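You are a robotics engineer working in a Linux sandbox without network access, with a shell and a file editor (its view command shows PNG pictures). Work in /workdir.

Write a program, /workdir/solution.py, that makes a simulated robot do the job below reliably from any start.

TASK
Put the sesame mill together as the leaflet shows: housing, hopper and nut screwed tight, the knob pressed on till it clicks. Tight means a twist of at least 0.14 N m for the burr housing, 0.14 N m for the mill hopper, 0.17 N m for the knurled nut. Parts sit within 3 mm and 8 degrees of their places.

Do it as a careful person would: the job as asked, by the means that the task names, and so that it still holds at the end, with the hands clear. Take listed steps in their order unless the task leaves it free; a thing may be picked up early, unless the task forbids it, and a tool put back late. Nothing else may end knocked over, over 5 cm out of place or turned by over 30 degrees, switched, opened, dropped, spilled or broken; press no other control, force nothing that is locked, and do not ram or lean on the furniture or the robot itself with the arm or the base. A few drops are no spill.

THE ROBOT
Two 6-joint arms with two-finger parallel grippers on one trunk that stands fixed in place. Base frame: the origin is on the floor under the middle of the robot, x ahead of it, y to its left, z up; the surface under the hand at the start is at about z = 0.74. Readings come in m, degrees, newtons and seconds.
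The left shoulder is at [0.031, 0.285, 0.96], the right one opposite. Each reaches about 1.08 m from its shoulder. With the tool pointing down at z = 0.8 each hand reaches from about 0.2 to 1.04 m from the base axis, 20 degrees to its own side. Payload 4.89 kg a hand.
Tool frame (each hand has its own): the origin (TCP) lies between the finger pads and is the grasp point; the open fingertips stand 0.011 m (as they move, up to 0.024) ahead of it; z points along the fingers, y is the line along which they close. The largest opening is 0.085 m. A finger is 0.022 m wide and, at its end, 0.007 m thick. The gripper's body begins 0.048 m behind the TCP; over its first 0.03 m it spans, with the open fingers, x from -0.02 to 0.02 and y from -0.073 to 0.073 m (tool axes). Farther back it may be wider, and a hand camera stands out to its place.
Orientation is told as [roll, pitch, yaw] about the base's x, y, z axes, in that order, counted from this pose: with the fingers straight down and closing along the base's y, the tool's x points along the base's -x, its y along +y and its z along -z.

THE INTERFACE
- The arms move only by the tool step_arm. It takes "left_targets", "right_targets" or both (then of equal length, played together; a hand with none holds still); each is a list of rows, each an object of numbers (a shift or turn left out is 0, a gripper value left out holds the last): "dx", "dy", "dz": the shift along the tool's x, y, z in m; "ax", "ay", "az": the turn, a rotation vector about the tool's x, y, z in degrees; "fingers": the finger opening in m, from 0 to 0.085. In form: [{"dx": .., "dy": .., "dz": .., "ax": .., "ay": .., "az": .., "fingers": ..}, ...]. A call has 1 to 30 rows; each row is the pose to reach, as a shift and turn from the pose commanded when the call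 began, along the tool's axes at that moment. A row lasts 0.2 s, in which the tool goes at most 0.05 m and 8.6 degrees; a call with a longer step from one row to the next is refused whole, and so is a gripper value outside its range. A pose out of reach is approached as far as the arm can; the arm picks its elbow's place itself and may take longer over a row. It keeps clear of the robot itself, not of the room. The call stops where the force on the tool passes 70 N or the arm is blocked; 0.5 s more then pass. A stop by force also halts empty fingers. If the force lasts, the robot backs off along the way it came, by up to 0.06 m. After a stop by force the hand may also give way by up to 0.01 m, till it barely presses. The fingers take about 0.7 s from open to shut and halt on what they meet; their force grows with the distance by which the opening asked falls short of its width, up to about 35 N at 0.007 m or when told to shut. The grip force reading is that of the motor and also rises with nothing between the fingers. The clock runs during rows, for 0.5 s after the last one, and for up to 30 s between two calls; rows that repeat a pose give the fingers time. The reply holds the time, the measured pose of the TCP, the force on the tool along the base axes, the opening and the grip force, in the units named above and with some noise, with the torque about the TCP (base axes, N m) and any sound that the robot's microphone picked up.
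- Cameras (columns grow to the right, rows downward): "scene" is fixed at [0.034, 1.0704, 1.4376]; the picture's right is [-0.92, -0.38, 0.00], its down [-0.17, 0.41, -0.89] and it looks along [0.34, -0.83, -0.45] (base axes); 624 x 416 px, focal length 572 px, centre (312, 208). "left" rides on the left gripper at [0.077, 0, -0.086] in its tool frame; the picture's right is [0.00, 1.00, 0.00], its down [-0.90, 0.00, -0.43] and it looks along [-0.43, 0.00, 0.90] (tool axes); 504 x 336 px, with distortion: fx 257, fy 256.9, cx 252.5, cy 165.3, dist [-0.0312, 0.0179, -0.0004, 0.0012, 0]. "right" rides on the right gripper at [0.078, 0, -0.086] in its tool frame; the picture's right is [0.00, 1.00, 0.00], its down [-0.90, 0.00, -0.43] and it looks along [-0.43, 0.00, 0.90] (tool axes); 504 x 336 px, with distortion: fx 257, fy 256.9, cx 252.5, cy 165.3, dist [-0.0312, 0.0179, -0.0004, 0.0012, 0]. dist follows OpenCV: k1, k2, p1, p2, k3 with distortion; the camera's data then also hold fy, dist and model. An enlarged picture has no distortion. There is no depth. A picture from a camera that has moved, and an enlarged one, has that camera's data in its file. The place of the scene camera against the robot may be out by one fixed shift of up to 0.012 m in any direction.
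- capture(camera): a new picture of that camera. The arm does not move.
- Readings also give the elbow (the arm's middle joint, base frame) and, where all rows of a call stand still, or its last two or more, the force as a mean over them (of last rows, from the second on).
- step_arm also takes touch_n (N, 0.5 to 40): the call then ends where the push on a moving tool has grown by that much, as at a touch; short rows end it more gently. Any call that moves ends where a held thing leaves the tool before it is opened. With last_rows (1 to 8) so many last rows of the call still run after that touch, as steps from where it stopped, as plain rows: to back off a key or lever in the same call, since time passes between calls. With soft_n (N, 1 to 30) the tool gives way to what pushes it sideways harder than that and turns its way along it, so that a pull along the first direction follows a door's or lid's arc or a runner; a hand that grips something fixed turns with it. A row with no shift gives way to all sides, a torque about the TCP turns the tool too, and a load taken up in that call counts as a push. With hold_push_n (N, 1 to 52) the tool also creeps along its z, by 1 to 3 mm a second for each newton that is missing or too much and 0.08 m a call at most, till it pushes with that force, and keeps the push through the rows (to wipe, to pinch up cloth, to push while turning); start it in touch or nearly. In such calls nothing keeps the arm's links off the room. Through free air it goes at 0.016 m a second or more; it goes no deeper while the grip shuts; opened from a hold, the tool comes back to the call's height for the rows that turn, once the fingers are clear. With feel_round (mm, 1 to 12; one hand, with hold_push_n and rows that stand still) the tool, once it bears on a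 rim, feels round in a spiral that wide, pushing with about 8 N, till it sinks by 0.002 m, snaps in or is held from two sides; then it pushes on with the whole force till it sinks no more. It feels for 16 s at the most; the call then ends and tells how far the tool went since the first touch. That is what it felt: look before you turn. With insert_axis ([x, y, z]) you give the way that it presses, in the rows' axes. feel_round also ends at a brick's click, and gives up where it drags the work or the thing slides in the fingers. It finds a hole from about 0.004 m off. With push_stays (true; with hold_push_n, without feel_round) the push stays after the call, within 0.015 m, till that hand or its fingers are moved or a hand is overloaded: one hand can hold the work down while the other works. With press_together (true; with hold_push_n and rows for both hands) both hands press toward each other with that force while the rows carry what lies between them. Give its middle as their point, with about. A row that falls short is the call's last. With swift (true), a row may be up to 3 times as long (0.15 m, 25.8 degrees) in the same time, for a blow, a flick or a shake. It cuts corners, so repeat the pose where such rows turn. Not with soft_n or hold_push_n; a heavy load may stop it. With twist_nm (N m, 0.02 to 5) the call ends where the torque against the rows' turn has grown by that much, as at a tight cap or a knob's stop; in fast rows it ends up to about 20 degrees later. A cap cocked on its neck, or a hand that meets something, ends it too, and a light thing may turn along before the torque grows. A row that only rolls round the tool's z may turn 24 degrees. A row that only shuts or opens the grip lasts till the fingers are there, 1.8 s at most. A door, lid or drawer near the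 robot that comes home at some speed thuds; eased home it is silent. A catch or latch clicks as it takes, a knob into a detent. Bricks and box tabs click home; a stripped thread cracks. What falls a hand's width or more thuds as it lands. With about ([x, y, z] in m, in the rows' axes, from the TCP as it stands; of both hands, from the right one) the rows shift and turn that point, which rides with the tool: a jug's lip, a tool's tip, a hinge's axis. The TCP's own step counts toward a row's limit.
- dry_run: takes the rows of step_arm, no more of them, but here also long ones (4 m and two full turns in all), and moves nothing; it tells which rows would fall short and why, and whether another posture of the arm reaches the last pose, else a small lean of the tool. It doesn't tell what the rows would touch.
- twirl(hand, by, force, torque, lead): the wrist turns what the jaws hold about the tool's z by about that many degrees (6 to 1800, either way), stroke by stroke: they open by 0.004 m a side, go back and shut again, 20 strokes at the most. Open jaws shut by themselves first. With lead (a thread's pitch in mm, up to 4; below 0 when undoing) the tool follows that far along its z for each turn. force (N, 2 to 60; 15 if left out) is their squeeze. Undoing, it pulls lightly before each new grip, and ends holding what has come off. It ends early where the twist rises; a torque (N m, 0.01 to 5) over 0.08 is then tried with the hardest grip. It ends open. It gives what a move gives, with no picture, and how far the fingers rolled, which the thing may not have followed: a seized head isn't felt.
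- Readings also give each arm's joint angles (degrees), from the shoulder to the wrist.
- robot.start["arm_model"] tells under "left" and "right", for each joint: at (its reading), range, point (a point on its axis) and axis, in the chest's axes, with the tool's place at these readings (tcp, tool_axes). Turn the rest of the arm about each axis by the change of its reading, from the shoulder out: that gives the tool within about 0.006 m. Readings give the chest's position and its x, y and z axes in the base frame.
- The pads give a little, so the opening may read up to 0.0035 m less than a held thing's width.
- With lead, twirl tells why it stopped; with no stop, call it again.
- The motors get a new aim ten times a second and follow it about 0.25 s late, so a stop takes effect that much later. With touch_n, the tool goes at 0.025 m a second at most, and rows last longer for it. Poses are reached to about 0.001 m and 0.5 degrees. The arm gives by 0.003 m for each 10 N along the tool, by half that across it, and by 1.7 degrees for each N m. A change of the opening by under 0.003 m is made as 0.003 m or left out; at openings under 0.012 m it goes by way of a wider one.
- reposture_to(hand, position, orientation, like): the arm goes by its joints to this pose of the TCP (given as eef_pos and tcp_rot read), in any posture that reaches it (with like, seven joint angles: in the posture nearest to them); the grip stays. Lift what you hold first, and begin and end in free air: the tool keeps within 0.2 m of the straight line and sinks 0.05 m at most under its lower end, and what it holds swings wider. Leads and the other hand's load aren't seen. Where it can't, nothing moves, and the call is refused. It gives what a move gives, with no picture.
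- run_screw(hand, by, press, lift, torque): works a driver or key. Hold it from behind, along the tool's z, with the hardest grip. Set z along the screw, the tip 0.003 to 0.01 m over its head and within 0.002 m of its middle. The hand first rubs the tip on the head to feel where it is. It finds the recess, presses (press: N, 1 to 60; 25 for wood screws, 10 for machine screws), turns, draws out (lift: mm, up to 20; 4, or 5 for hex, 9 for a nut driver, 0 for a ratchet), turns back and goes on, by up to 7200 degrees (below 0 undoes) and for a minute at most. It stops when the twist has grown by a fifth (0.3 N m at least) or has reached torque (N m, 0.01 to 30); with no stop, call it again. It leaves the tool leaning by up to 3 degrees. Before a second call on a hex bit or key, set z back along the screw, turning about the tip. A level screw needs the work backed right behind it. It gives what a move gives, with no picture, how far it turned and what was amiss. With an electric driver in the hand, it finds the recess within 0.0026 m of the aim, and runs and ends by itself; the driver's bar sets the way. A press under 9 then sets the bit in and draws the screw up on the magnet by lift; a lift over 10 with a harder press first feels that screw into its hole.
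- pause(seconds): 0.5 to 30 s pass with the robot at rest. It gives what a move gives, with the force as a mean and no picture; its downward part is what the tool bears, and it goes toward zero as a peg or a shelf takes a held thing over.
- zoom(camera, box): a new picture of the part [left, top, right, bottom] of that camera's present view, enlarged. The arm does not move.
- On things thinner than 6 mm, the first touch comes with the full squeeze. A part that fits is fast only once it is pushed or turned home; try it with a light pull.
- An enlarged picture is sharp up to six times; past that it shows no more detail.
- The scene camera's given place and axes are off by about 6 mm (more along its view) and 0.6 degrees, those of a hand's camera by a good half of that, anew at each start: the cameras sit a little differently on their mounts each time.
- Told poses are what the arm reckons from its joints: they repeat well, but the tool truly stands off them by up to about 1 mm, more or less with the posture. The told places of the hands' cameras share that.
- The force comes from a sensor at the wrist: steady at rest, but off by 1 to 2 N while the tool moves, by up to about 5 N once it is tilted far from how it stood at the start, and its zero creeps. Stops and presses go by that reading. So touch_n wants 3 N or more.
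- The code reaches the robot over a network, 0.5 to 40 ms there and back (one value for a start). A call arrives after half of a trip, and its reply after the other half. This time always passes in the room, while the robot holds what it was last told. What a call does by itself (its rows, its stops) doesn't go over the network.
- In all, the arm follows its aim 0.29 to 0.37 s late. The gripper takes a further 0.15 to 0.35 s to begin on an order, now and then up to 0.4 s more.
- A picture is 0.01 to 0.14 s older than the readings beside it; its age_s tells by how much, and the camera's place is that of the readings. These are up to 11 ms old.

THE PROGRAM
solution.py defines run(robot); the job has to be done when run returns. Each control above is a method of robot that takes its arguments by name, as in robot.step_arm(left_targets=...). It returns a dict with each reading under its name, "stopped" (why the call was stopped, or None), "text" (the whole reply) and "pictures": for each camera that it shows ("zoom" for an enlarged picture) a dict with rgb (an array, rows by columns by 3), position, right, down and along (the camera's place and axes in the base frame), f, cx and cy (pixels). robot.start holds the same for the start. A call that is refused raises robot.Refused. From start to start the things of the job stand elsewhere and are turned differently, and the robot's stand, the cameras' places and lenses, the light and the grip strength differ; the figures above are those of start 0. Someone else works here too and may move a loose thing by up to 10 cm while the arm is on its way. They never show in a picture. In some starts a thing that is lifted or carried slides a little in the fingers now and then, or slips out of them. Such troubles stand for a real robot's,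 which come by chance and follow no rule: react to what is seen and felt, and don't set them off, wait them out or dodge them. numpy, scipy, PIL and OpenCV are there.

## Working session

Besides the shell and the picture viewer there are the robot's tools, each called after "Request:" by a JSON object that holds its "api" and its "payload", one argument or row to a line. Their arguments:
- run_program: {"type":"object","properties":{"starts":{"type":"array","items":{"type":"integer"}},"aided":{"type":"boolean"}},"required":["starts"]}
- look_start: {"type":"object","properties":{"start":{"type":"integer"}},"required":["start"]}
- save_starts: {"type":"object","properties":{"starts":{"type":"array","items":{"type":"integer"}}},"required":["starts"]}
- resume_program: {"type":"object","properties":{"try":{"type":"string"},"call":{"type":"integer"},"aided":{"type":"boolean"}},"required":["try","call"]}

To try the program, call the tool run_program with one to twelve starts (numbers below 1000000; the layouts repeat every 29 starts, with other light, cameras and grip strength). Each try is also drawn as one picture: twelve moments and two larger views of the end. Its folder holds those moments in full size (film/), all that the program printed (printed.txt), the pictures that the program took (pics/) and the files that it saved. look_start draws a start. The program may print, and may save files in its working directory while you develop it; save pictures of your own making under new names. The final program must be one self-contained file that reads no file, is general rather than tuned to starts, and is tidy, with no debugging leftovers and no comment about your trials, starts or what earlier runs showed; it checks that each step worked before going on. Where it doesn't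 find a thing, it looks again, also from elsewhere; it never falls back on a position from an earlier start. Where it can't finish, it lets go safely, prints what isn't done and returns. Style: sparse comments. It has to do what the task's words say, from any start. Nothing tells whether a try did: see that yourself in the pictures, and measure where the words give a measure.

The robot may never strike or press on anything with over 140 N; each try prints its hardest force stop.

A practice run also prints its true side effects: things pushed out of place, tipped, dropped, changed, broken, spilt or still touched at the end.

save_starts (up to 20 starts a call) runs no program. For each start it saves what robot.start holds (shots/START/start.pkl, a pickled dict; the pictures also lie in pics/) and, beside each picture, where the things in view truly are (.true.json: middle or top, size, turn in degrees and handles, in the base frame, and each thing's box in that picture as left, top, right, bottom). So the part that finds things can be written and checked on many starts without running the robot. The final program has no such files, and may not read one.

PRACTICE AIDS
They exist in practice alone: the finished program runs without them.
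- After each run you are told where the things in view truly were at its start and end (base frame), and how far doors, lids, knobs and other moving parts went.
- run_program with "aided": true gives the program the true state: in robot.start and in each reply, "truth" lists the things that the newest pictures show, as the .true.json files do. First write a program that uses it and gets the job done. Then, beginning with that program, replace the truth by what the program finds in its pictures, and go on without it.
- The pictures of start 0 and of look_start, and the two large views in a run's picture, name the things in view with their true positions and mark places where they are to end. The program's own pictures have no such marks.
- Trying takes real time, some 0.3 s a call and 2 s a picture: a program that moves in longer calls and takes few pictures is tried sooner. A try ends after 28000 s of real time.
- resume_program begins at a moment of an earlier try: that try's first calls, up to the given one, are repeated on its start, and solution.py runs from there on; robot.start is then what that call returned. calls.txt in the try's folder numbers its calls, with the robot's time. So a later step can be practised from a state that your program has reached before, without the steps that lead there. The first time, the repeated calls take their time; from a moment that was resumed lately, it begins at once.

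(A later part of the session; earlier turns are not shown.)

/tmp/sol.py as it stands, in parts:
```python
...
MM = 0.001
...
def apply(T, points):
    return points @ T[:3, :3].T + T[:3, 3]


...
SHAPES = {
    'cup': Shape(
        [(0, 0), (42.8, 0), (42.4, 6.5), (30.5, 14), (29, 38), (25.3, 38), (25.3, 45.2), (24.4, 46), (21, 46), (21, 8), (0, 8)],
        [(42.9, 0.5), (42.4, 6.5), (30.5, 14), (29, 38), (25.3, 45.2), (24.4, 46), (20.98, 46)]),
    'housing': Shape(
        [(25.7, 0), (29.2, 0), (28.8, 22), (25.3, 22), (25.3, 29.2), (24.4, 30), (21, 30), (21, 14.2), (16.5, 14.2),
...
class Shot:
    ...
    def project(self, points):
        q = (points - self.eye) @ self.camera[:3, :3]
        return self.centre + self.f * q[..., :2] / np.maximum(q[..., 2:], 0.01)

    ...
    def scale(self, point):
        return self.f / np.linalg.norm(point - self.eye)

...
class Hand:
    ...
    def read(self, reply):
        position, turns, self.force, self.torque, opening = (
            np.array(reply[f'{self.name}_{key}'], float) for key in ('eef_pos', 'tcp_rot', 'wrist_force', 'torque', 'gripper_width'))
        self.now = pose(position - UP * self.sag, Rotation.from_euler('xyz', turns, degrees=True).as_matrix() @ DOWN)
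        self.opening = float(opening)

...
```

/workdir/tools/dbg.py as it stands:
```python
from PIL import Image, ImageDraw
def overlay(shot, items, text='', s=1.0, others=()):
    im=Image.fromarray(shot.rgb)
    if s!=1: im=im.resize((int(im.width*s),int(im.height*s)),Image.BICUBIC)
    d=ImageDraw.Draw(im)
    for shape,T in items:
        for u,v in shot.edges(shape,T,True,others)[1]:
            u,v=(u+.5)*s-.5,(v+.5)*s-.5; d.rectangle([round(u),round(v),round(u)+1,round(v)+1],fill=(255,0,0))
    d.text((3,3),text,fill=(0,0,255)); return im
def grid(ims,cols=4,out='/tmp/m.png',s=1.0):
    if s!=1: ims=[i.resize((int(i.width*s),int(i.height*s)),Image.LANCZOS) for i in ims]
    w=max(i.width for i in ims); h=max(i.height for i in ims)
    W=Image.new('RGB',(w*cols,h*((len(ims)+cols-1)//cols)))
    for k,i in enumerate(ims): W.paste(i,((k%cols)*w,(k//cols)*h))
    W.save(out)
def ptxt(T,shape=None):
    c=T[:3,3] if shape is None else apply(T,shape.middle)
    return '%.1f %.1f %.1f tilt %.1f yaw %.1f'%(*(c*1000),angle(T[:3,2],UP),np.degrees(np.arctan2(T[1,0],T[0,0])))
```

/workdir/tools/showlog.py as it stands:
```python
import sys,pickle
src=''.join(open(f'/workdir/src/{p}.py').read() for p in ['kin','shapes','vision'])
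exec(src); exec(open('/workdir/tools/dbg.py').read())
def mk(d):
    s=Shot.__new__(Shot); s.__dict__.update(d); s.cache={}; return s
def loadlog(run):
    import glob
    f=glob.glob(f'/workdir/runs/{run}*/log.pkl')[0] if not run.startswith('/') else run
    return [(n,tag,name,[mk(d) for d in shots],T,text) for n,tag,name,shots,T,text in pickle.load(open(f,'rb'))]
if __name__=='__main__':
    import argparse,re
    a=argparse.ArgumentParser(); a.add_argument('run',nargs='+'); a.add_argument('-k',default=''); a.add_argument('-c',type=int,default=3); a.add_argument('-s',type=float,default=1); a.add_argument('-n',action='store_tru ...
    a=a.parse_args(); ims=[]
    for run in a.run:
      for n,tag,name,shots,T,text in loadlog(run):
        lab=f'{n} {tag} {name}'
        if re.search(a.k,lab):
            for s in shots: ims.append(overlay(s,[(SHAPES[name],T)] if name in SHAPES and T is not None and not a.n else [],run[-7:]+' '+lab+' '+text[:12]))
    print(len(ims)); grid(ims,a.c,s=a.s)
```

View /tmp/m.png

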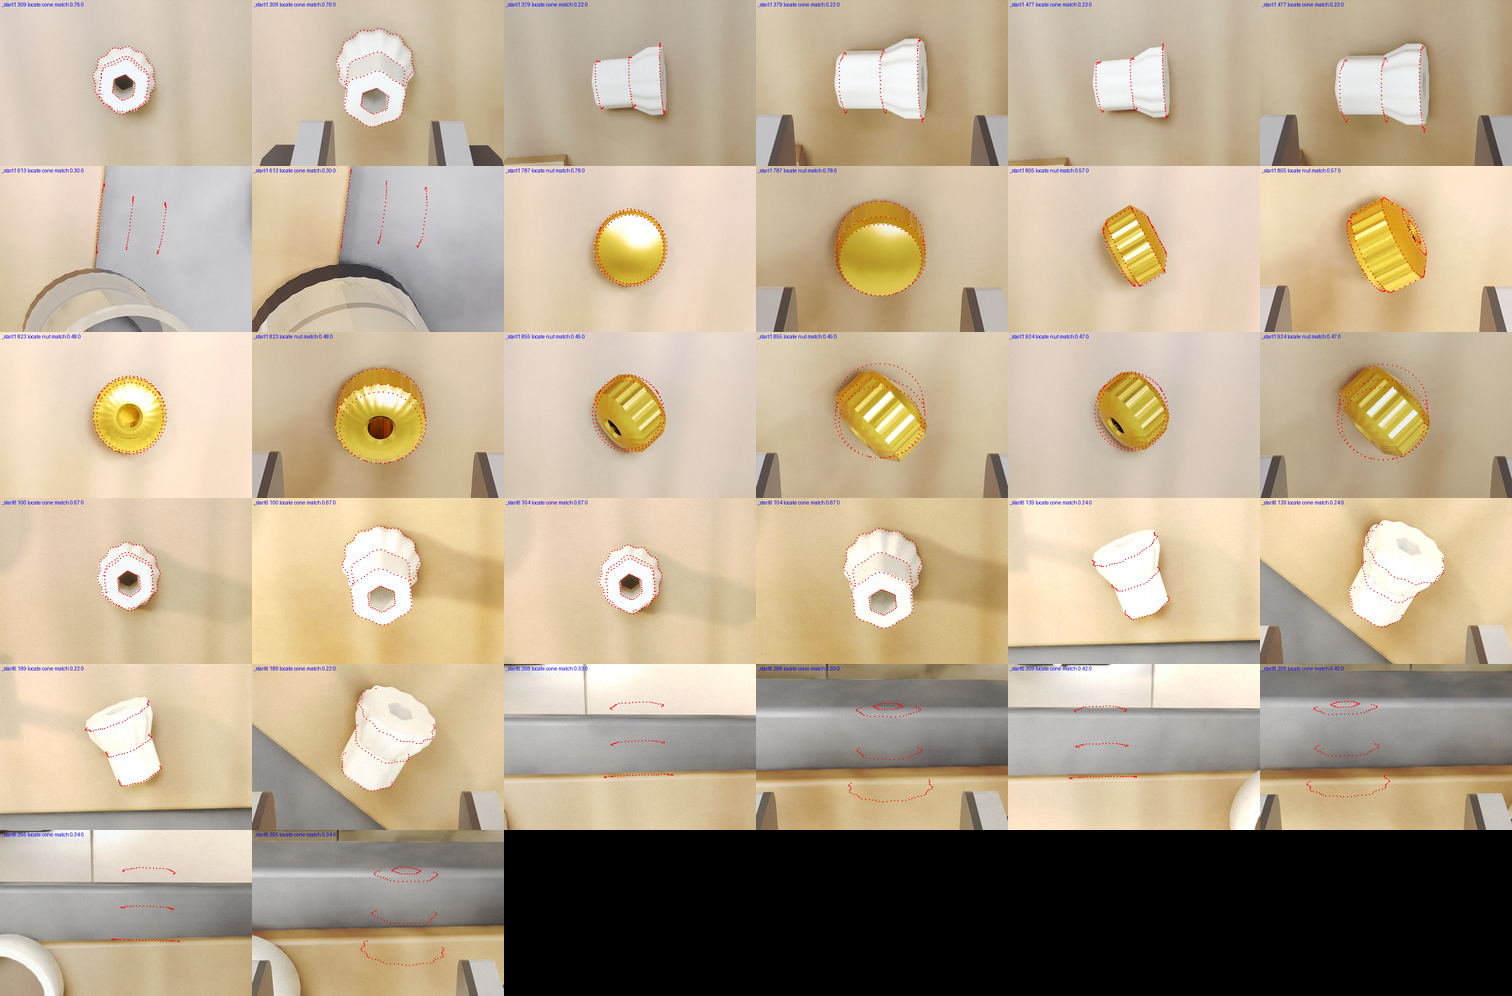

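```bash
cd /workdir && grep -v "glance\|calibrate\|stroke" runs/040_start1/trace.txt | sed -n '/up_crank/,$p' | cut -c1-200; for s in 3 6 7; do echo "== $s"; grep -v "glance\|calibrate\|stroke\|boards" runs/040_start$s/trace.txt | grep -v "held\|snapshot up" | cut -c1-150; done
```

```text
[750] snapshot up_crank t=1176
[755] locate crank (615.0 -264.5 758.8 t0.0>-106 y-97.8) match 0.77 0.78 free (615.0 -264.4 759.0 t0.6>-130 y-97.7)
turn over 12.295690026422252 (618.1 -241.4 784.7 t52.0>82 y-97.8) (615.0 -174.5 740.2 t0.0>44 y60.0) (604.6 -192.4 775.4 t58.0>-120 y-120.0)
[762] gripped crank 0.0 merit 17.1 (618.4 -241.2 784.7 t52.1>82 y-97.7)
Again (upsetting): the crank was not gripped
[764] snapshot down_crank t=1205
[768] locate crank (615.1 -269.4 759.3 t0.0>-106 y-94.7) match 0.79 0.76 free (615.0 -269.4 759.6 t0.6>-123 y-94.5)
[775] gripped crank 0.0189 merit 14.8 (615.5 -269.3 786.9 t0.4>52 y-94.6)
[777] held crank (615.2 -269.8 783.9 t0.5>89 y-94.8) kept match 0.73 (0.0 -0.3 -27.6 t0.4>-34 y-0.1) -> (0.2 0.1 -28.0 t0.3>-144 y-0.2) kept 0.71
[779] held crank (615.1 -269.7 780.0 t0.5>90 y-94.9) kept match 0.72 (0.2 0.1 -28.0 t0.3>-144 y-0.2) -> (0.2 0.0 -28.0 t0.3>-146 y-0.3) kept 0.72
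Not a failure: crank:flip True 783
[783] snapshot up_nut t=1239
[787] locate nut (486.6 -323.6 749.3 t0.0>-167 y-0.0) match 0.78 0.70 free (487.1 -323.6 749.1 t1.9>-171 y-0.0)
stand up 13.166388280397483 (477.3 -314.3 775.5 t50.0>135 y135.0) (490.9 -331.0 761.3 t90.0>120 y30.0) (495.4 -338.9 774.5 t40.0>-60 y120.0)
[794] gripped nut 0.024 merit 17.2 (476.8 -313.9 775.4 t49.8>135 y135.0)
[797] held nut (490.3 -330.0 781.7 t89.7>120 y30.8) kept match 0.38 (-2.0 -0.0 -16.4 t130.2>0 y-122.9) -> (-1.1 0.0 -16.7 t129.8>1 y-122.1) kept 0.24
[805] locate nut (481.9 -315.3 760.3 t88.7>-60 y-54.6) match 0.57 0.54 free (481.9 -315.3 760.3 t88.7>-60 y-54.6)
stand up 16.713448111698405 (478.0 -308.5 776.6 t33.3>120 y-60.2) (486.1 -322.6 749.2 t0.0>175 y89.9) (486.1 -339.0 773.5 t58.0>-90 y-90.0)
[812] gripped nut 0.0235 merit 18.0 (478.3 -308.4 776.7 t33.5>120 y-60.1)
[815] held nut (486.3 -322.3 770.3 t0.2>-28 y89.9) kept match 0.46 (11.8 -0.3 -27.0 t57.8>-180 y179.4) -> (11.2 0.0 -26.6 t57.2>-180 y179.5) kept 0.44
[823] locate nut (486.0 -321.7 750.4 t0.0>-15 y-0.0) match 0.48 0.47 free (486.0 -321.6 750.5 t0.4>-49 y-0.0)
stand up 13.166408678167361 (476.7 -312.3 776.6 t50.0>135 y135.0) (490.3 -329.0 761.3 t90.0>120 y30.0) (494.8 -337.0 774.5 t40.0>-60 y120.0)
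[830] gripped nut 0.0235 merit 17.2 (477.0 -311.8 777.3 t50.1>135 y134.8)
[832] STOP 0.0383 0.0 stopped in row 20 (right hand): the held thing left the tool; the commanded pose is now the measured one
Again (upsetting): the nut slipped out
[834] snapshot down_nut t=1353
[855] locate nut (457.8 -329.2 750.6 t0.0>127 y0.1) match 0.45 0.23 free (458.2 -329.2 751.6 t2.8>169 y0.1)
Again: the nut is not where it was 855
[924] locate nut (457.3 -329.3 754.6 t0.0>-155 y0.2) match 0.47 0.15 free (458.1 -330.1 754.6 t6.3>138 y0.2)
Again: the nut is not where it was 924
Again: the nut was not found 988
Again: the nut was not found 1052
end t=1696 calls=1054
== 3
[105] locate housing (618.2 114.4 745.8 t10.2>-80 y-64.7) match 0.71 0.67 free (618.2 114.4 745.8 t10.2>-80 y-89.8)
stand up 17.414867209800953 (627.3 106.6 772.3 t45.9>-29 y-11.6) (588.6 85.8 769.6 t90.0>0 y-90.0) (590.9 85.8 778.3 t50.0>180 y0.0)
[110] gripped housing 0.0581 merit 18.0 (627.0 106.5 772.8 t45.9>-29 y-11.4)
[121] locate housing (618.4 93.6 770.3 t90.6>-177 y93.7) match 0.44 0.48 free (618.4 93.7 770.3 t90.6>-177 y3.2)
stand up 14.811377946284306 (613.8 93.4 780.4 t31.4>3 y-176.9) (633.4 92.8 740.4 t0.0>30 y167.2) (624.7 87.8 765.9 t58.0>-150 y-150.0)
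[128] gripped housing 0.0577 merit 16.0 (613.8 93.3 780.5 t31.3>4 y-177.2)
[140] locate housing (634.6 92.9 769.8 t180.0>169 y-122.4) match 0.65 0.41 free (634.5 92.9 769.8 t180.0>169 y179.9)
[140] snapshot down_housing t=290
[165] locate housing (634.4 93.0 769.7 t179.9>11 y-123.4) match 0.66 0.41 free (634.3 93.0 769.7 t179.9>11 y179.9)
stand up 17.392221789440352 (641.7 88.2 767.5 t39.9>-33 y-33.4) (619.4 93.0 769.6 t90.0>0 y-90.0) (621.6 93.0 778.3 t50.0>180 y0.0)
[172] gripped housing 0.0581 merit 18.0 (641.3 88.7 767.8 t40.2>-33 y-32.9)
[183] locate housing (619.3 96.6 769.9 t89.9>-2 y-91.6) match 0.61 0.47 free (619.3 96.6 769.9 t89.9>-2 y2.7)
stand up 7.7023657395209355 (644.7 95.8 780.0 t31.9>-2 y178.4) (634.3 96.1 740.4 t0.0>-148 y-75.2) (625.5 91.1 765.9 t58.0>-150 y-150.0)
[190] gripped housing 0.0581 merit 9.0 (644.6 95.9 779.8 t32.2>-2 y178.6)
[195] STOP 0.0581 0.085 stopped in row 1 (left hand): the arm was blocked (forearm on something outside); the commanded pose is now the measured one
[202] locate housing (642.8 83.9 740.9 t0.0>-62 y-80.0) match 0.75 0.72 free (642.8 83.9 740.9 t0.1>-97 y-120.1)
[209] gripped housing 0.0581 merit 18.0 (643.0 83.7 771.8 t0.1>-140 y-4.8)
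[212] mill cup (600.2 -69.4 740.3 t0.0>-59 y0.0) match 0.75
[217] lowered housing left 4.6 palm -70.0 True [0.6 0.1 0.4]
[217] snapshot housing_on t=451
Not a failure: housing:flip fitted 239
[243] locate ring (442.1 189.4 750.0 t0.0>-176 y-79.0) match 0.69 0.66 free (442.3 189.4 750.0 t0.7>-172 y-90.3)
[250] gripped ring 0.041 merit 18.0 (442.6 189.8 790.7 t0.2>-67 y-3.8)
[256] snapshot down_ring t=524
[282] locate ring (472.8 207.5 750.0 t0.0>179 y-166.4) match 0.71 0.70 free (473.3 207.6 749.8 t1.1>179 y-150.3)
[289] gripped ring 0.041 merit 18.0 (472.7 207.1 789.5 t0.2>-28 y-1.4)
Not a failure: ring:lie True 297
[302] locate lid (514.2 -248.1 749.5 t0.0>173 y-0.0) match 0.78 0.71 free (514.4 -248.2 749.4 t0.8>156 y-0.0)
stand up 17.159916085477793 (521.1 -241.2 772.8 t50.0>45 y45.0) (499.2 -282.6 778.4 t90.0>90 y-0.0) (499.2 -288.9 788.2 t40.0>-90 y90.0)
[309] gripped lid 0.0581 merit 18.0 (521.3 -241.0 773.3 t49.9>45 y44.8)
[320] locate lid (487.1 -276.4 776.5 t85.9>103 y104.9) match 0.10 0.05 free (487.1 -276.4 776.5 t85.9>103 y104.9)
Again (upsetting): the lid is not where it was
[320] snapshot down_lid t=646
[345] locate lid (495.4 -230.5 748.6 t19.7>92 y119.7) match 0.77 0.79 free (495.4 -230.5 748.6 t19.7>92 y119.7)
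[352] gripped lid 0.0577 merit 18.0 (494.9 -221.0 774.5 t19.7>93 y-1.2)
Not a failure: lid:flip True 360
[364] locate crank (672.3 -288.6 759.2 t0.0>173 y-88.3) match 0.79 0.75 free (672.4 -288.6 759.1 t0.6>-178 y-88.3)
turn over 12.446287738470852 (671.6 -265.3 785.0 t52.0>92 y-88.3) (620.3 -318.6 749.4 t0.0>91 y90.0) (620.3 -339.4 784.6 t58.0>-90 y-90.0)
[371] gripped crank 0.0 merit 17.1 (671.5 -265.3 785.4 t51.8>92 y-87.9)
Again (upsetting): the crank was not gripped
[373] snapshot down_crank t=743
[377] locate crank (672.6 -293.5 759.7 t0.0>-148 y-88.2) match 0.81 0.78 free (672.7 -293.5 759.7 t0.6>-166 y-88.2)
[384] gripped crank 0.0187 merit 14.9 (673.1 -293.2 786.7 t0.1>-43 y-88.2)
Not a failure: crank:flip True 392
end t=782 calls=393
== 6
[100] locate cone (483.9 209.4 749.3 t0.0>146 y-24.9) match 0.67 0.63 free (484.1 209.2 749.5 t0.9>148 y0.0)
[104] locate cone (483.9 209.4 749.2 t0.0>146 y-24.6) match 0.67 0.70 free (484.1 209.2 749.4 t0.9>151 y-0.0)
[111] gripped cone 0.0179 merit 18.0 (484.4 209.5 787.7 t0.1>51 y5.8)
[139] locate cone (534.1 196.8 764.0 t103.7>22 y161.5) match 0.24 0.32 free (533.9 197.0 764.5 t103.7>22 y-163.4)
Again (upsetting): the cone is not where it was
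[139] snapshot down_cone t=271
[189] locate cone (534.0 197.0 761.7 t98.3>22 y130.0) match 0.22 0.26 free (533.7 197.3 762.3 t98.3>22 y-165.5)
Again: the cone is not where it was 189
[268] locate cone (294.1 259.2 754.6 t102.1>-178 y42.3) match 0.33 0.11 free (294.1 259.2 754.5 t102.1>-178 y0.3)
Again: the cone is not where it was 268
[309] locate cone (298.3 116.7 751.3 t102.1>-178 y-10.0) match 0.42 0.11 free (298.3 116.6 751.7 t102.1>-178 y0.0)
Again: the cone is not where it was 309
[355] locate cone (292.8 240.6 760.3 t100.4>179 y-32.9) match 0.34 0.15 free (292.8 240.8 760.2 t100.4>179 y0.0)
Again: the cone is not where it was 355
[359] locate ring (311.4 187.2 749.6 t0.0>162 y-158.5) match 0.72 0.68 free (311.8 187.2 749.3 t0.9>176 y150.0)
stand up 17.30044070522774 (320.5 190.8 775.6 t40.0>22 y21.5) (365.4 176.8 769.7 t90.0>60 y83.6) (364.4 175.1 779.5 t50.0>-120 y60.0)
[366] gripped ring 0.041 merit 18.0 (320.2 190.1 775.6 t39.7>21 y21.0)
[377] locate ring (377.6 197.7 774.3 t89.7>-120 y-59.8) match 0.67 0.58 free (377.6 197.7 774.3 t89.7>-120 y-166.7)
stand up 17.22248579600019 (378.8 199.8 783.2 t55.3>60 y59.9) (371.6 187.3 749.3 t0.0>-79 y59.5) (367.1 179.6 775.7 t35.0>-120 y60.0)
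[384] gripped ring 0.041 merit 18.0 (378.6 200.1 783.5 t55.3>60 y60.2)
[395] locate ring (370.7 188.5 773.0 t179.1>2 y-118.0) match 0.60 0.59 free (370.7 188.5 772.9 t179.1>2 y180.0)
[395] snapshot down_ring t=649
[416] locate ring (370.7 188.6 773.1 t179.0>-13 y-118.0) match 0.61 0.58 free (370.7 188.6 773.0 t179.0>-13 y-179.9)
stand up 17.318490079776186 (380.0 191.5 775.3 t39.2>18 y16.6) (364.9 178.2 769.7 t90.0>60 y-30.0) (363.9 176.4 779.5 t50.0>-120 y60.0)
[423] gripped ring 0.041 merit 18.0 (380.4 191.5 775.4 t39.3>18 y16.6)
[434] locate ring (377.4 199.0 772.4 t89.4>-119 y-29.9) match 0.64 0.40 free (377.4 199.1 772.6 t89.4>-119 y-124.1)
stand up 17.096308222620426 (366.1 178.7 784.2 t31.4>-119 y60.9) (371.6 188.6 749.3 t0.0>73 y-110.4) (381.5 194.3 772.7 t58.0>30 y30.0)
[441] gripped ring 0.041 merit 18.0 (365.7 178.8 784.5 t31.3>-119 y60.9)
[452] locate ring (367.8 187.1 772.8 t178.9>11 y-106.7) match 0.58 0.57 free (367.8 187.1 772.6 t178.9>11 y-180.0)
stand up 17.311526989864035 (376.3 191.7 775.0 t38.9>29 y28.0) (362.0 176.7 769.7 t90.0>60 y-30.0) (361.0 175.0 779.5 t50.0>-120 y60.0)
[459] gripped ring 0.041 merit 18.0 (376.4 191.4 774.6 t39.0>29 y28.1)
[470] locate ring (373.5 196.8 773.3 t89.3>-120 y-30.4) match 0.64 0.37 free (373.4 196.8 773.4 t89.3>-120 y-119.0)
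stand up 17.099251913070542 (362.0 176.6 785.1 t31.3>-120 y60.5) (367.5 186.4 749.3 t0.0>-8 y-112.2) (377.5 192.1 772.7 t58.0>30 y30.0)
[477] gripped ring 0.041 merit 18.0 (361.7 176.5 785.1 t31.2>-120 y60.3)
[488] locate ring (363.2 184.8 772.6 t179.0>18 y-106.9) match 0.55 0.58 free (363.2 184.9 772.5 t179.0>18 y180.0)
stand up 17.311156308202875 (371.8 189.4 774.8 t39.0>28 y27.9) (357.4 174.5 769.7 t90.0>60 y-30.0) (356.4 172.8 779.5 t50.0>-120 y60.0)
[491] gripped ring 0.041 merit 18.0 (371.6 189.1 774.8 t38.8>28 y27.9)
Again: the ring does not stay upright 498
[502] locate ring (370.0 194.4 772.0 t89.4>-120 y-30.7) match 0.61 0.41 free (369.9 194.4 772.2 t89.4>-120 y-126.0)
stand up 17.101300205047863 (358.3 174.2 783.7 t31.4>-120 y60.0) (363.9 184.0 749.3 t0.0>-107 y-110.1) (373.9 189.7 772.7 t58.0>30 y30.0)
[509] gripped ring 0.041 merit 18.0 (359.1 174.0 784.2 t31.6>-120 y59.7)
[520] locate ring (362.2 182.0 772.9 t179.1>6 y-107.9) match 0.59 0.56 free (362.2 182.0 772.8 t179.1>6 y-180.0)
stand up 17.311081337616393 (370.9 186.4 775.0 t39.2>27 y26.8) (356.4 171.6 769.7 t90.0>60 y-30.0) (355.4 169.8 779.5 t50.0>-120 y60.0)
[527] gripped ring 0.041 merit 18.0 (370.7 187.3 774.8 t39.4>28 y26.9)
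[538] locate ring (366.3 191.8 772.7 t89.0>-121 y-32.8) match 0.64 0.38 free (366.3 191.8 772.9 t89.0>-121 y-121.4)
stand up 17.11217739155675 (354.2 172.0 784.6 t31.0>-121 y58.5) (360.1 181.6 749.3 t0.0>39 y-112.4) (370.0 187.3 772.7 t58.0>30 y30.0)
[545] gripped ring 0.041 merit 18.0 (353.9 172.0 784.6 t31.2>-122 y58.2)
[556] locate ring (356.7 180.4 772.8 t179.0>8 y-109.3) match 0.58 0.56 free (356.7 180.4 772.8 t179.0>8 y-180.0)
stand up 17.305634334409635 (365.5 184.6 775.0 t39.0>26 y25.4) (350.9 170.0 769.7 t90.0>60 y-30.0) (349.9 168.3 779.5 t50.0>-120 y60.0)
[563] gripped ring 0.041 merit 18.0 (365.6 184.2 774.6 t38.8>26 y25.6)
Again: the ring slipped out 566
[587] locate ring (356.9 179.3 772.7 t179.2>-15 y-110.4) match 0.60 0.56 free (356.9 179.4 772.6 t179.2>-15 y180.0)
stand up 17.30411976071403 (365.8 183.4 774.8 t39.4>25 y24.2) (351.1 168.9 769.7 t90.0>60 y-30.0) (350.1 167.2 779.5 t50.0>-120 y60.0)
[594] gripped ring 0.041 merit 18.0 (365.0 183.1 775.0 t39.2>25 y24.4)
[605] locate ring (362.4 189.4 773.1 t89.3>-120 y-31.1) match 0.62 0.39 free (362.4 189.4 773.1 t89.3>-120 y-121.3)
stand up 17.100529716294982 (350.9 169.3 784.9 t31.3>-120 y60.3) (356.5 179.0 749.3 t0.0>24 y-122.0) (366.4 184.7 772.7 t58.0>30 y30.0)
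[612] gripped ring 0.041 merit 18.0 (351.1 169.7 784.4 t31.2>-120 y59.9)
[623] locate ring (352.8 177.9 772.6 t179.0>16 y-107.8) match 0.56 0.56 free (352.8 177.9 772.5 t179.0>16 y180.0)
stand up 17.303867183681824 (361.5 182.3 774.8 t39.0>27 y27.1) (347.0 167.5 769.7 t90.0>60 y-30.0) (346.0 165.8 779.5 t50.0>-120 y60.0)
[630] gripped ring 0.041 merit 18.0 (361.5 182.5 775.0 t38.9>28 y26.6)
[641] locate ring (358.7 188.2 772.2 t89.4>-120 y-30.8) match 0.64 0.44 free (358.7 188.2 772.4 t89.4>-120 y-131.2)
stand up 17.101950327452748 (347.1 168.1 783.9 t31.4>-120 y59.9) (352.7 177.8 749.3 t0.0>54 y-108.0) (362.7 183.6 772.7 t58.0>30 y30.0)
[648] gripped ring 0.0406 merit 18.0 (347.1 168.3 783.9 t31.4>-120 y60.1)
[659] locate ring (349.7 176.7 772.6 t179.2>6 y-109.1) match 0.58 0.53 free (349.7 176.7 772.5 t179.2>6 y-180.0)
stand up 17.30305799532314 (358.5 180.9 774.7 t39.3>26 y25.7) (343.8 166.3 769.7 t90.0>60 y-30.0) (342.8 164.5 779.5 t50.0>-120 y60.0)
[666] gripped ring 0.041 merit 18.0 (358.1 180.3 774.4 t39.1>26 y26.0)
Again: the ring does not stay upright 673
[677] locate ring (355.9 185.8 772.6 t89.1>-120 y-31.0) match 0.63 0.37 free (355.9 185.8 772.5 t89.1>-120 y-142.2)
stand up 17.102170075800917 (344.4 165.7 784.5 t31.1>-120 y60.2) (350.0 175.4 749.3 t0.0>-75 y-113.0) (359.9 181.1 772.7 t58.0>30 y30.0)
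[684] gripped ring 0.0406 merit 18.0 (345.0 165.3 784.8 t31.1>-120 y60.1)
[695] locate ring (347.0 172.6 773.1 t179.0>-3 y-112.1) match 0.57 0.57 free (347.1 172.6 773.0 t179.0>-3 y-180.0)
stand up 17.308244576595808 (356.0 176.4 775.3 t39.1>23 y22.6) (341.3 162.2 769.7 t90.0>60 y-30.0) (340.3 160.5 779.5 t50.0>-120 y60.0)
[702] gripped ring 0.041 merit 18.0 (356.1 176.4 775.7 t39.0>24 y22.5)
[713] locate ring (349.9 184.9 772.6 t89.5>-120 y-30.1) match 0.66 0.40 free (349.8 184.9 772.8 t89.5>-120 y-121.8)
stand up 17.09882068942775 (338.4 164.7 784.3 t31.5>-120 y60.4) (373.9 174.5 749.3 t0.0>19 y-98.6) (383.9 180.2 772.7 t58.0>30 y30.0)
[720] gripped ring 0.041 merit 18.0 (338.4 164.0 785.0 t31.7>-120 y59.9)
[732] locate ring (369.3 170.7 772.8 t179.4>-2 y-100.3) match 0.56 0.57 free (369.3 170.7 772.7 t179.4>-2 y-179.9)
stand up 17.29485757451769 (377.3 176.3 774.9 t39.5>35 y34.4) (363.4 160.3 769.7 t90.0>60 y-30.0) (362.4 158.6 779.5 t50.0>-120 y60.0)
[739] gripped ring 0.041 merit 18.0 (377.3 176.7 774.7 t39.8>35 y34.7)
[750] locate ring (376.6 181.1 769.5 t89.8>-119 y-29.4) match 0.64 0.38 free (376.6 181.1 769.5 t89.8>-119 y-83.5)
stand up 17.093794574023107 (365.3 160.8 781.1 t31.8>-119 y60.9) (370.8 170.7 749.3 t0.0>160 y-110.0) (380.7 176.4 772.7 t58.0>30 y30.0)
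[757] gripped ring 0.0406 merit 18.0 (365.0 160.9 781.4 t31.8>-119 y61.2)
Again: the ring does not stay upright 764
[769] locate hopper (336.2 -175.3 740.5 t0.0>168 y-0.1) match 0.74 0.70 free (336.5 -175.4 740.4 t0.4>166 y-0.1)
[776] gripped hopper 0.0581 merit 17.2 (336.4 -175.5 789.2 t0.2>153 y-0.2)
[782] snapshot down_hopper t=1430
[804] locate hopper (327.3 -108.9 790.7 t179.5>8 y179.7) match 0.67 0.72 free (327.3 -108.9 790.7 t179.5>8 y179.7)
stand up 17.098692162335755 (320.5 -101.9 777.4 t50.3>135 y-45.7) (370.0 -130.5 769.5 t90.0>120 y-150.0) (363.4 -119.0 779.3 t40.0>-60 y-60.0)
[811] gripped hopper 0.0581 merit 18.0 (320.8 -102.3 777.7 t49.9>135 y-45.6)
[822] locate hopper (366.1 -132.7 769.4 t89.9>120 y141.7) match 0.33 0.44 free (366.1 -132.7 769.4 t89.9>120 y141.7)
stand up 17.209989232099577 (348.2 -102.1 779.5 t31.9>120 y-59.8) (368.5 -137.1 740.3 t0.0>44 y120.0) (373.5 -145.8 775.8 t58.0>-60 y-60.0)
[828] gripped hopper 0.0581 merit 18.0 (347.9 -101.9 779.1 t31.8>121 y-59.9)
[840] locate hopper (368.3 -137.0 740.1 t0.0>158 y-0.0) match 0.72 0.72 free (368.5 -137.1 740.0 t0.4>164 y-0.0)
[847] gripped hopper 0.0581 merit 18.0 (368.4 -137.2 789.5 t0.4>-146 y0.1)
Not a failure: hopper:lie True 855
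[859] locate lid (566.0 -190.7 740.7 t0.0>165 y-150.0) match 0.82 0.76 free (566.0 -190.8 740.7 t0.3>150 y-150.0)
[866] gripped lid 0.0581 merit 18.0 (565.8 -190.3 768.4 t0.4>56 y0.1)
[872] snapshot down_lid t=1609
[894] locate lid (598.3 -204.8 741.2 t0.0>128 y90.2) match 0.83 0.76 free (598.3 -204.9 741.2 t0.4>93 y90.2)
[901] gripped lid 0.0577 merit 18.0 (597.9 -205.6 769.4 t0.2>-63 y0.2)
Not a failure: lid:lie True 909
end t=1685 calls=910
== 7
[104] locate hopper (619.8 42.4 740.1 t0.0>175 y-0.0) match 0.65 0.66 free (619.9 42.4 740.0 t0.2>168 y-0.0)
stand up 17.178350302843256 (610.0 42.4 776.9 t50.0>180 y-0.0) (632.3 20.8 769.2 t90.0>120 y120.2) (625.7 32.2 779.0 t40.0>-60 y-60.0)
[111] gripped hopper 0.058 merit 18.0 (610.5 42.7 776.4 t49.9>180 y0.0)
[122] locate hopper (604.4 62.6 769.5 t89.8>-60 y-111.1) match 0.39 0.40 free (604.4 62.6 769.5 t89.8>-60 y-111.1)
stand up 17.220592384416488 (611.6 50.1 779.7 t32.2>120 y-60.2) (616.9 40.9 740.0 t0.0>145 y90.2) (616.9 30.8 775.5 t58.0>-90 y-90.0)
[129] gripped hopper 0.058 merit 18.0 (611.1 50.2 780.5 t31.9>120 y-60.6)
[140] locate hopper (615.5 41.5 790.9 t179.7>-25 y-180.0) match 0.63 0.66 free (615.5 41.5 790.9 t179.7>-25 y-180.0)
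[140] snapshot down_hopper t=275
[165] locate hopper (615.8 41.4 790.3 t179.6>34 y-179.9) match 0.60 0.65 free (615.8 41.4 790.3 t179.6>34 y-179.9)
stand up 17.16582339075385 (606.1 41.4 777.0 t50.3>-180 y-0.2) (628.4 19.8 769.2 t90.0>120 y-31.7) (621.8 31.3 779.0 t40.0>-60 y-60.0)
[172] gripped hopper 0.058 merit 18.0 (605.8 41.5 776.8 t50.5>-180 y0.2)
[183] locate hopper (624.5 17.8 769.6 t90.0>121 y4.7) match 0.27 0.38 free (624.5 17.8 769.6 t90.0>121 y4.7)
Again: the hopper is not where it was 183
[291] locate hopper (624.3 17.6 769.7 t90.2>121 y-69.1) match 0.27 0.37 free (624.3 17.6 769.7 t90.2>121 y-69.1)
Again: the hopper is not where it was 291
Again: the hopper was not found 433
Again: the hopper was not found 574
[579] locate ring (526.8 354.5 749.7 t0.0>-164 y65.2) match 0.68 0.68 free (527.2 354.6 749.5 t1.1>-164 y150.0)
[586] gripped ring 0.0408 merit 18.0 (525.9 354.5 790.0 t0.1>51 y5.5)
[592] snapshot down_ring t=1052
[614] locate ring (505.6 333.3 749.2 t0.0>-178 y179.2) match 0.76 0.76 free (505.9 333.3 749.1 t0.7>-176 y-150.1)
[619] gripped ring 0.0408 merit 18.0 (506.0 334.0 789.5 t0.1>-1 y-0.7)
Not a failure: ring:lie True 627
[631] locate cone (555.2 289.5 748.3 t0.0>-174 y-11.5) match 0.68 0.71 free (555.5 289.7 749.1 t1.5>-171 y-0.0)
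[638] gripped cone 0.018 merit 18.0 (555.6 289.2 786.6 t0.1>-72 y18.2)
[641] STOP 0.018 0.0852 stopped in row 2 (left hand): the arm was blocked (forearm on something outside); the commanded pose is now the measured one
[643] snapshot down_cone t=1134
[662] locate cone (640.8 330.2 748.9 t0.0>172 y-0.8) match 0.69 0.65 free (641.1 330.2 749.2 t1.0>-175 y0.0)
[669] gripped cone 0.018 merit 18.0 (641.6 330.8 787.5 t0.6>110 y29.6)
Not a failure: cone:lie True 677
[677] snapshot down_housing t=1184
[681] locate housing (407.4 132.1 749.2 t0.0>-134 y145.6) match 0.76 0.52 free (408.3 132.5 748.8 t2.4>-151 y-120.2)
[688] gripped housing 0.058 merit 18.0 (407.8 132.2 779.6 t0.2>59 y-4.7)
[691] mill cup (512.3 -62.5 740.0 t0.0>-133 y-0.0) match 0.78
[695] lowered housing left 4.8 palm -69.1 True [-1.3  0.3  1. ]
[695] snapshot housing_on t=1211
Not a failure: housing:none fitted 717
[721] locate shaft (627.6 173.7 749.7 t0.0>153 y-29.3) match 0.68 0.47 free (627.7 173.7 750.2 t0.3>165 y-0.0)
[728] gripped shaft 0.0072 merit 18.0 (628.1 174.0 846.4 t0.0>0 y0.7)
[731] STOP 0.0072 0.0852 stopped in row 2 (left hand): the arm was blocked (forearm on something outside); the commanded pose is now the measured one
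[733] snapshot down_shaft t=1278
[756] locate shaft (751.8 189.1 740.1 t87.1>-151 y-65.7) match 0.42 0.45 free (751.6 189.0 740.2 t87.1>-151 y-151.1)
[763] gripped shaft 0.008 merit 15.8 (694.5 157.7 767.0 t29.2>-151 y28.9)
[766] mill housing (512.8 -64.7 778.2 t0.0>146 y76.5) match 0.79
[771] lowered shaft left -2.5 palm -86.0 True [-0.7  0.9  3.4]
Not a failure: shaft:lie fitted 773
end t=1372 calls=774
```

```bash
cd /workdir && cat > /tmp/v.py <<'EOF'
exec(open('/workdir/tools/showlog.py').read().split("if __name__")[0])
ims=[]
for run,ns in (('040_start6',(377,434,822)),('040_start7',(183,)),('040_start1',(379,)),('040_start6',(189,))):
    for n,tag,name,shots,T,text in loadlog(run):
        if n in ns and tag=='locate':
            SHAPES['cone'].lobed=False; SHAPES['cone'].keys=SHAPES['cone'].under=np.empty((0,6))
            ims+=[overlay(s,[(SHAPES[name],T)],'%s %d'%(run,n)) for s in shots]
grid(ims,4,s=0.8)
EOF
python /tmp/v.py
```

```text
(no output)
```

View /tmp/m.png

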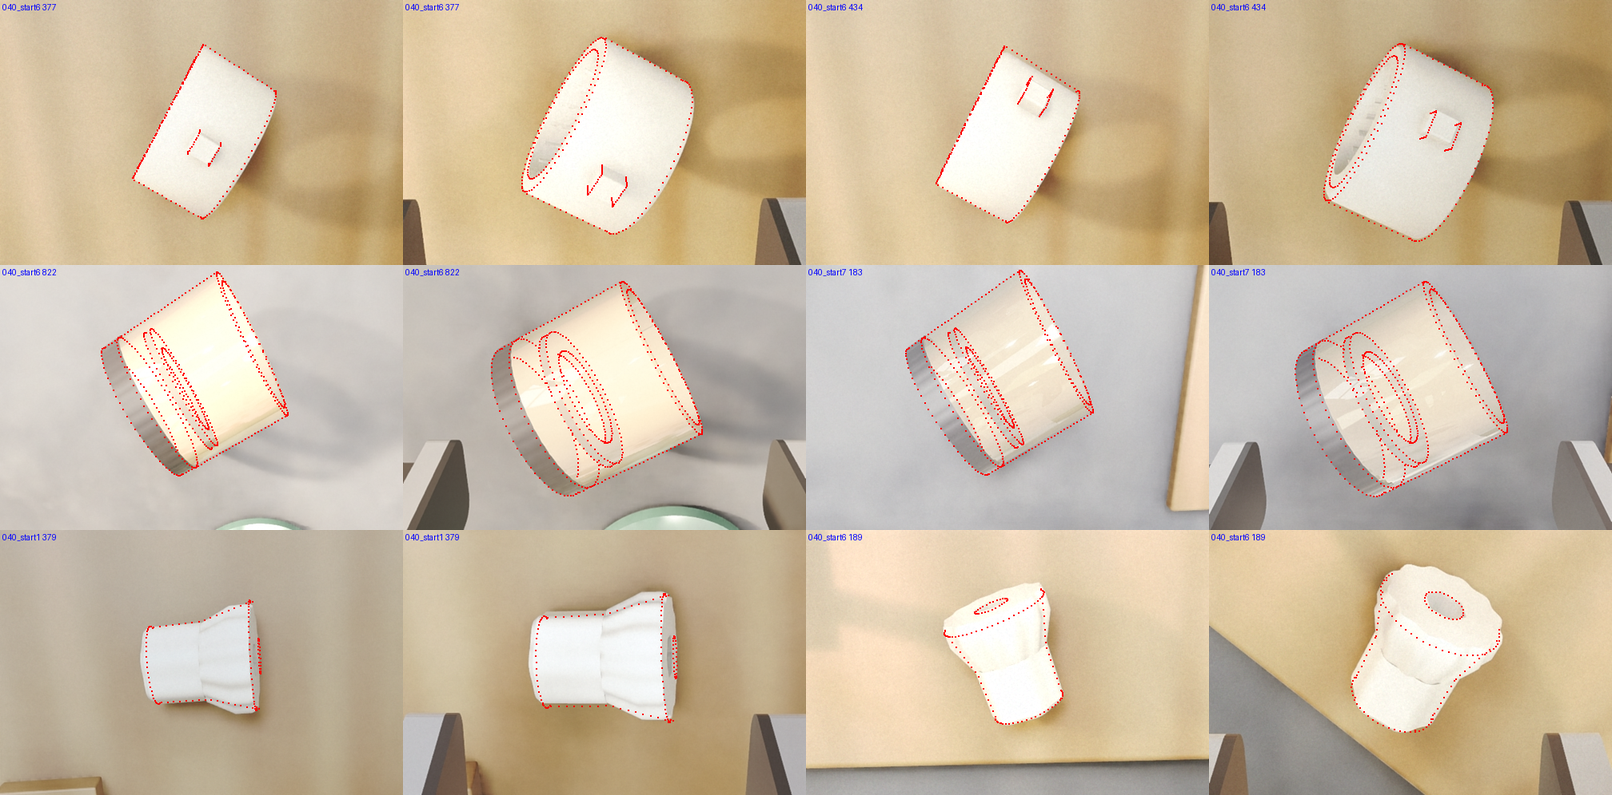

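```bash
cd /workdir && cat > /tmp/v.py <<'EOF'
exec(open('/workdir/tools/showlog.py').read().split("if __name__")[0])
ims=[]
def crop(s,name,T,r,k):
    c=s.project(apply(T,SHAPES[name].middle)); h=r*MM*s.scale(T[:3,3])
    a=s.rgb.astype(float); im=Image.fromarray(np.uint8(np.clip((a-150)*2.3,0,255)))
    return im.transform((380,380),Image.EXTENT,(c[0]-h,c[1]-h,c[0]+h,c[1]+h),Image.BICUBIC)
for run,ns,r in (('040_start6',(359,452),27),('040_start6',(377,434),27),('040_start1',(379,),19),('040_start6',(189,),19)):
    for n,tag,name,shots,T,text in loadlog(run):
        if n in ns and tag=='locate':
            ims+=[crop(s,name,T,r,0) for s in shots]
grid(ims,4)
EOF
python /tmp/v.py
```

```text
(no output)
```

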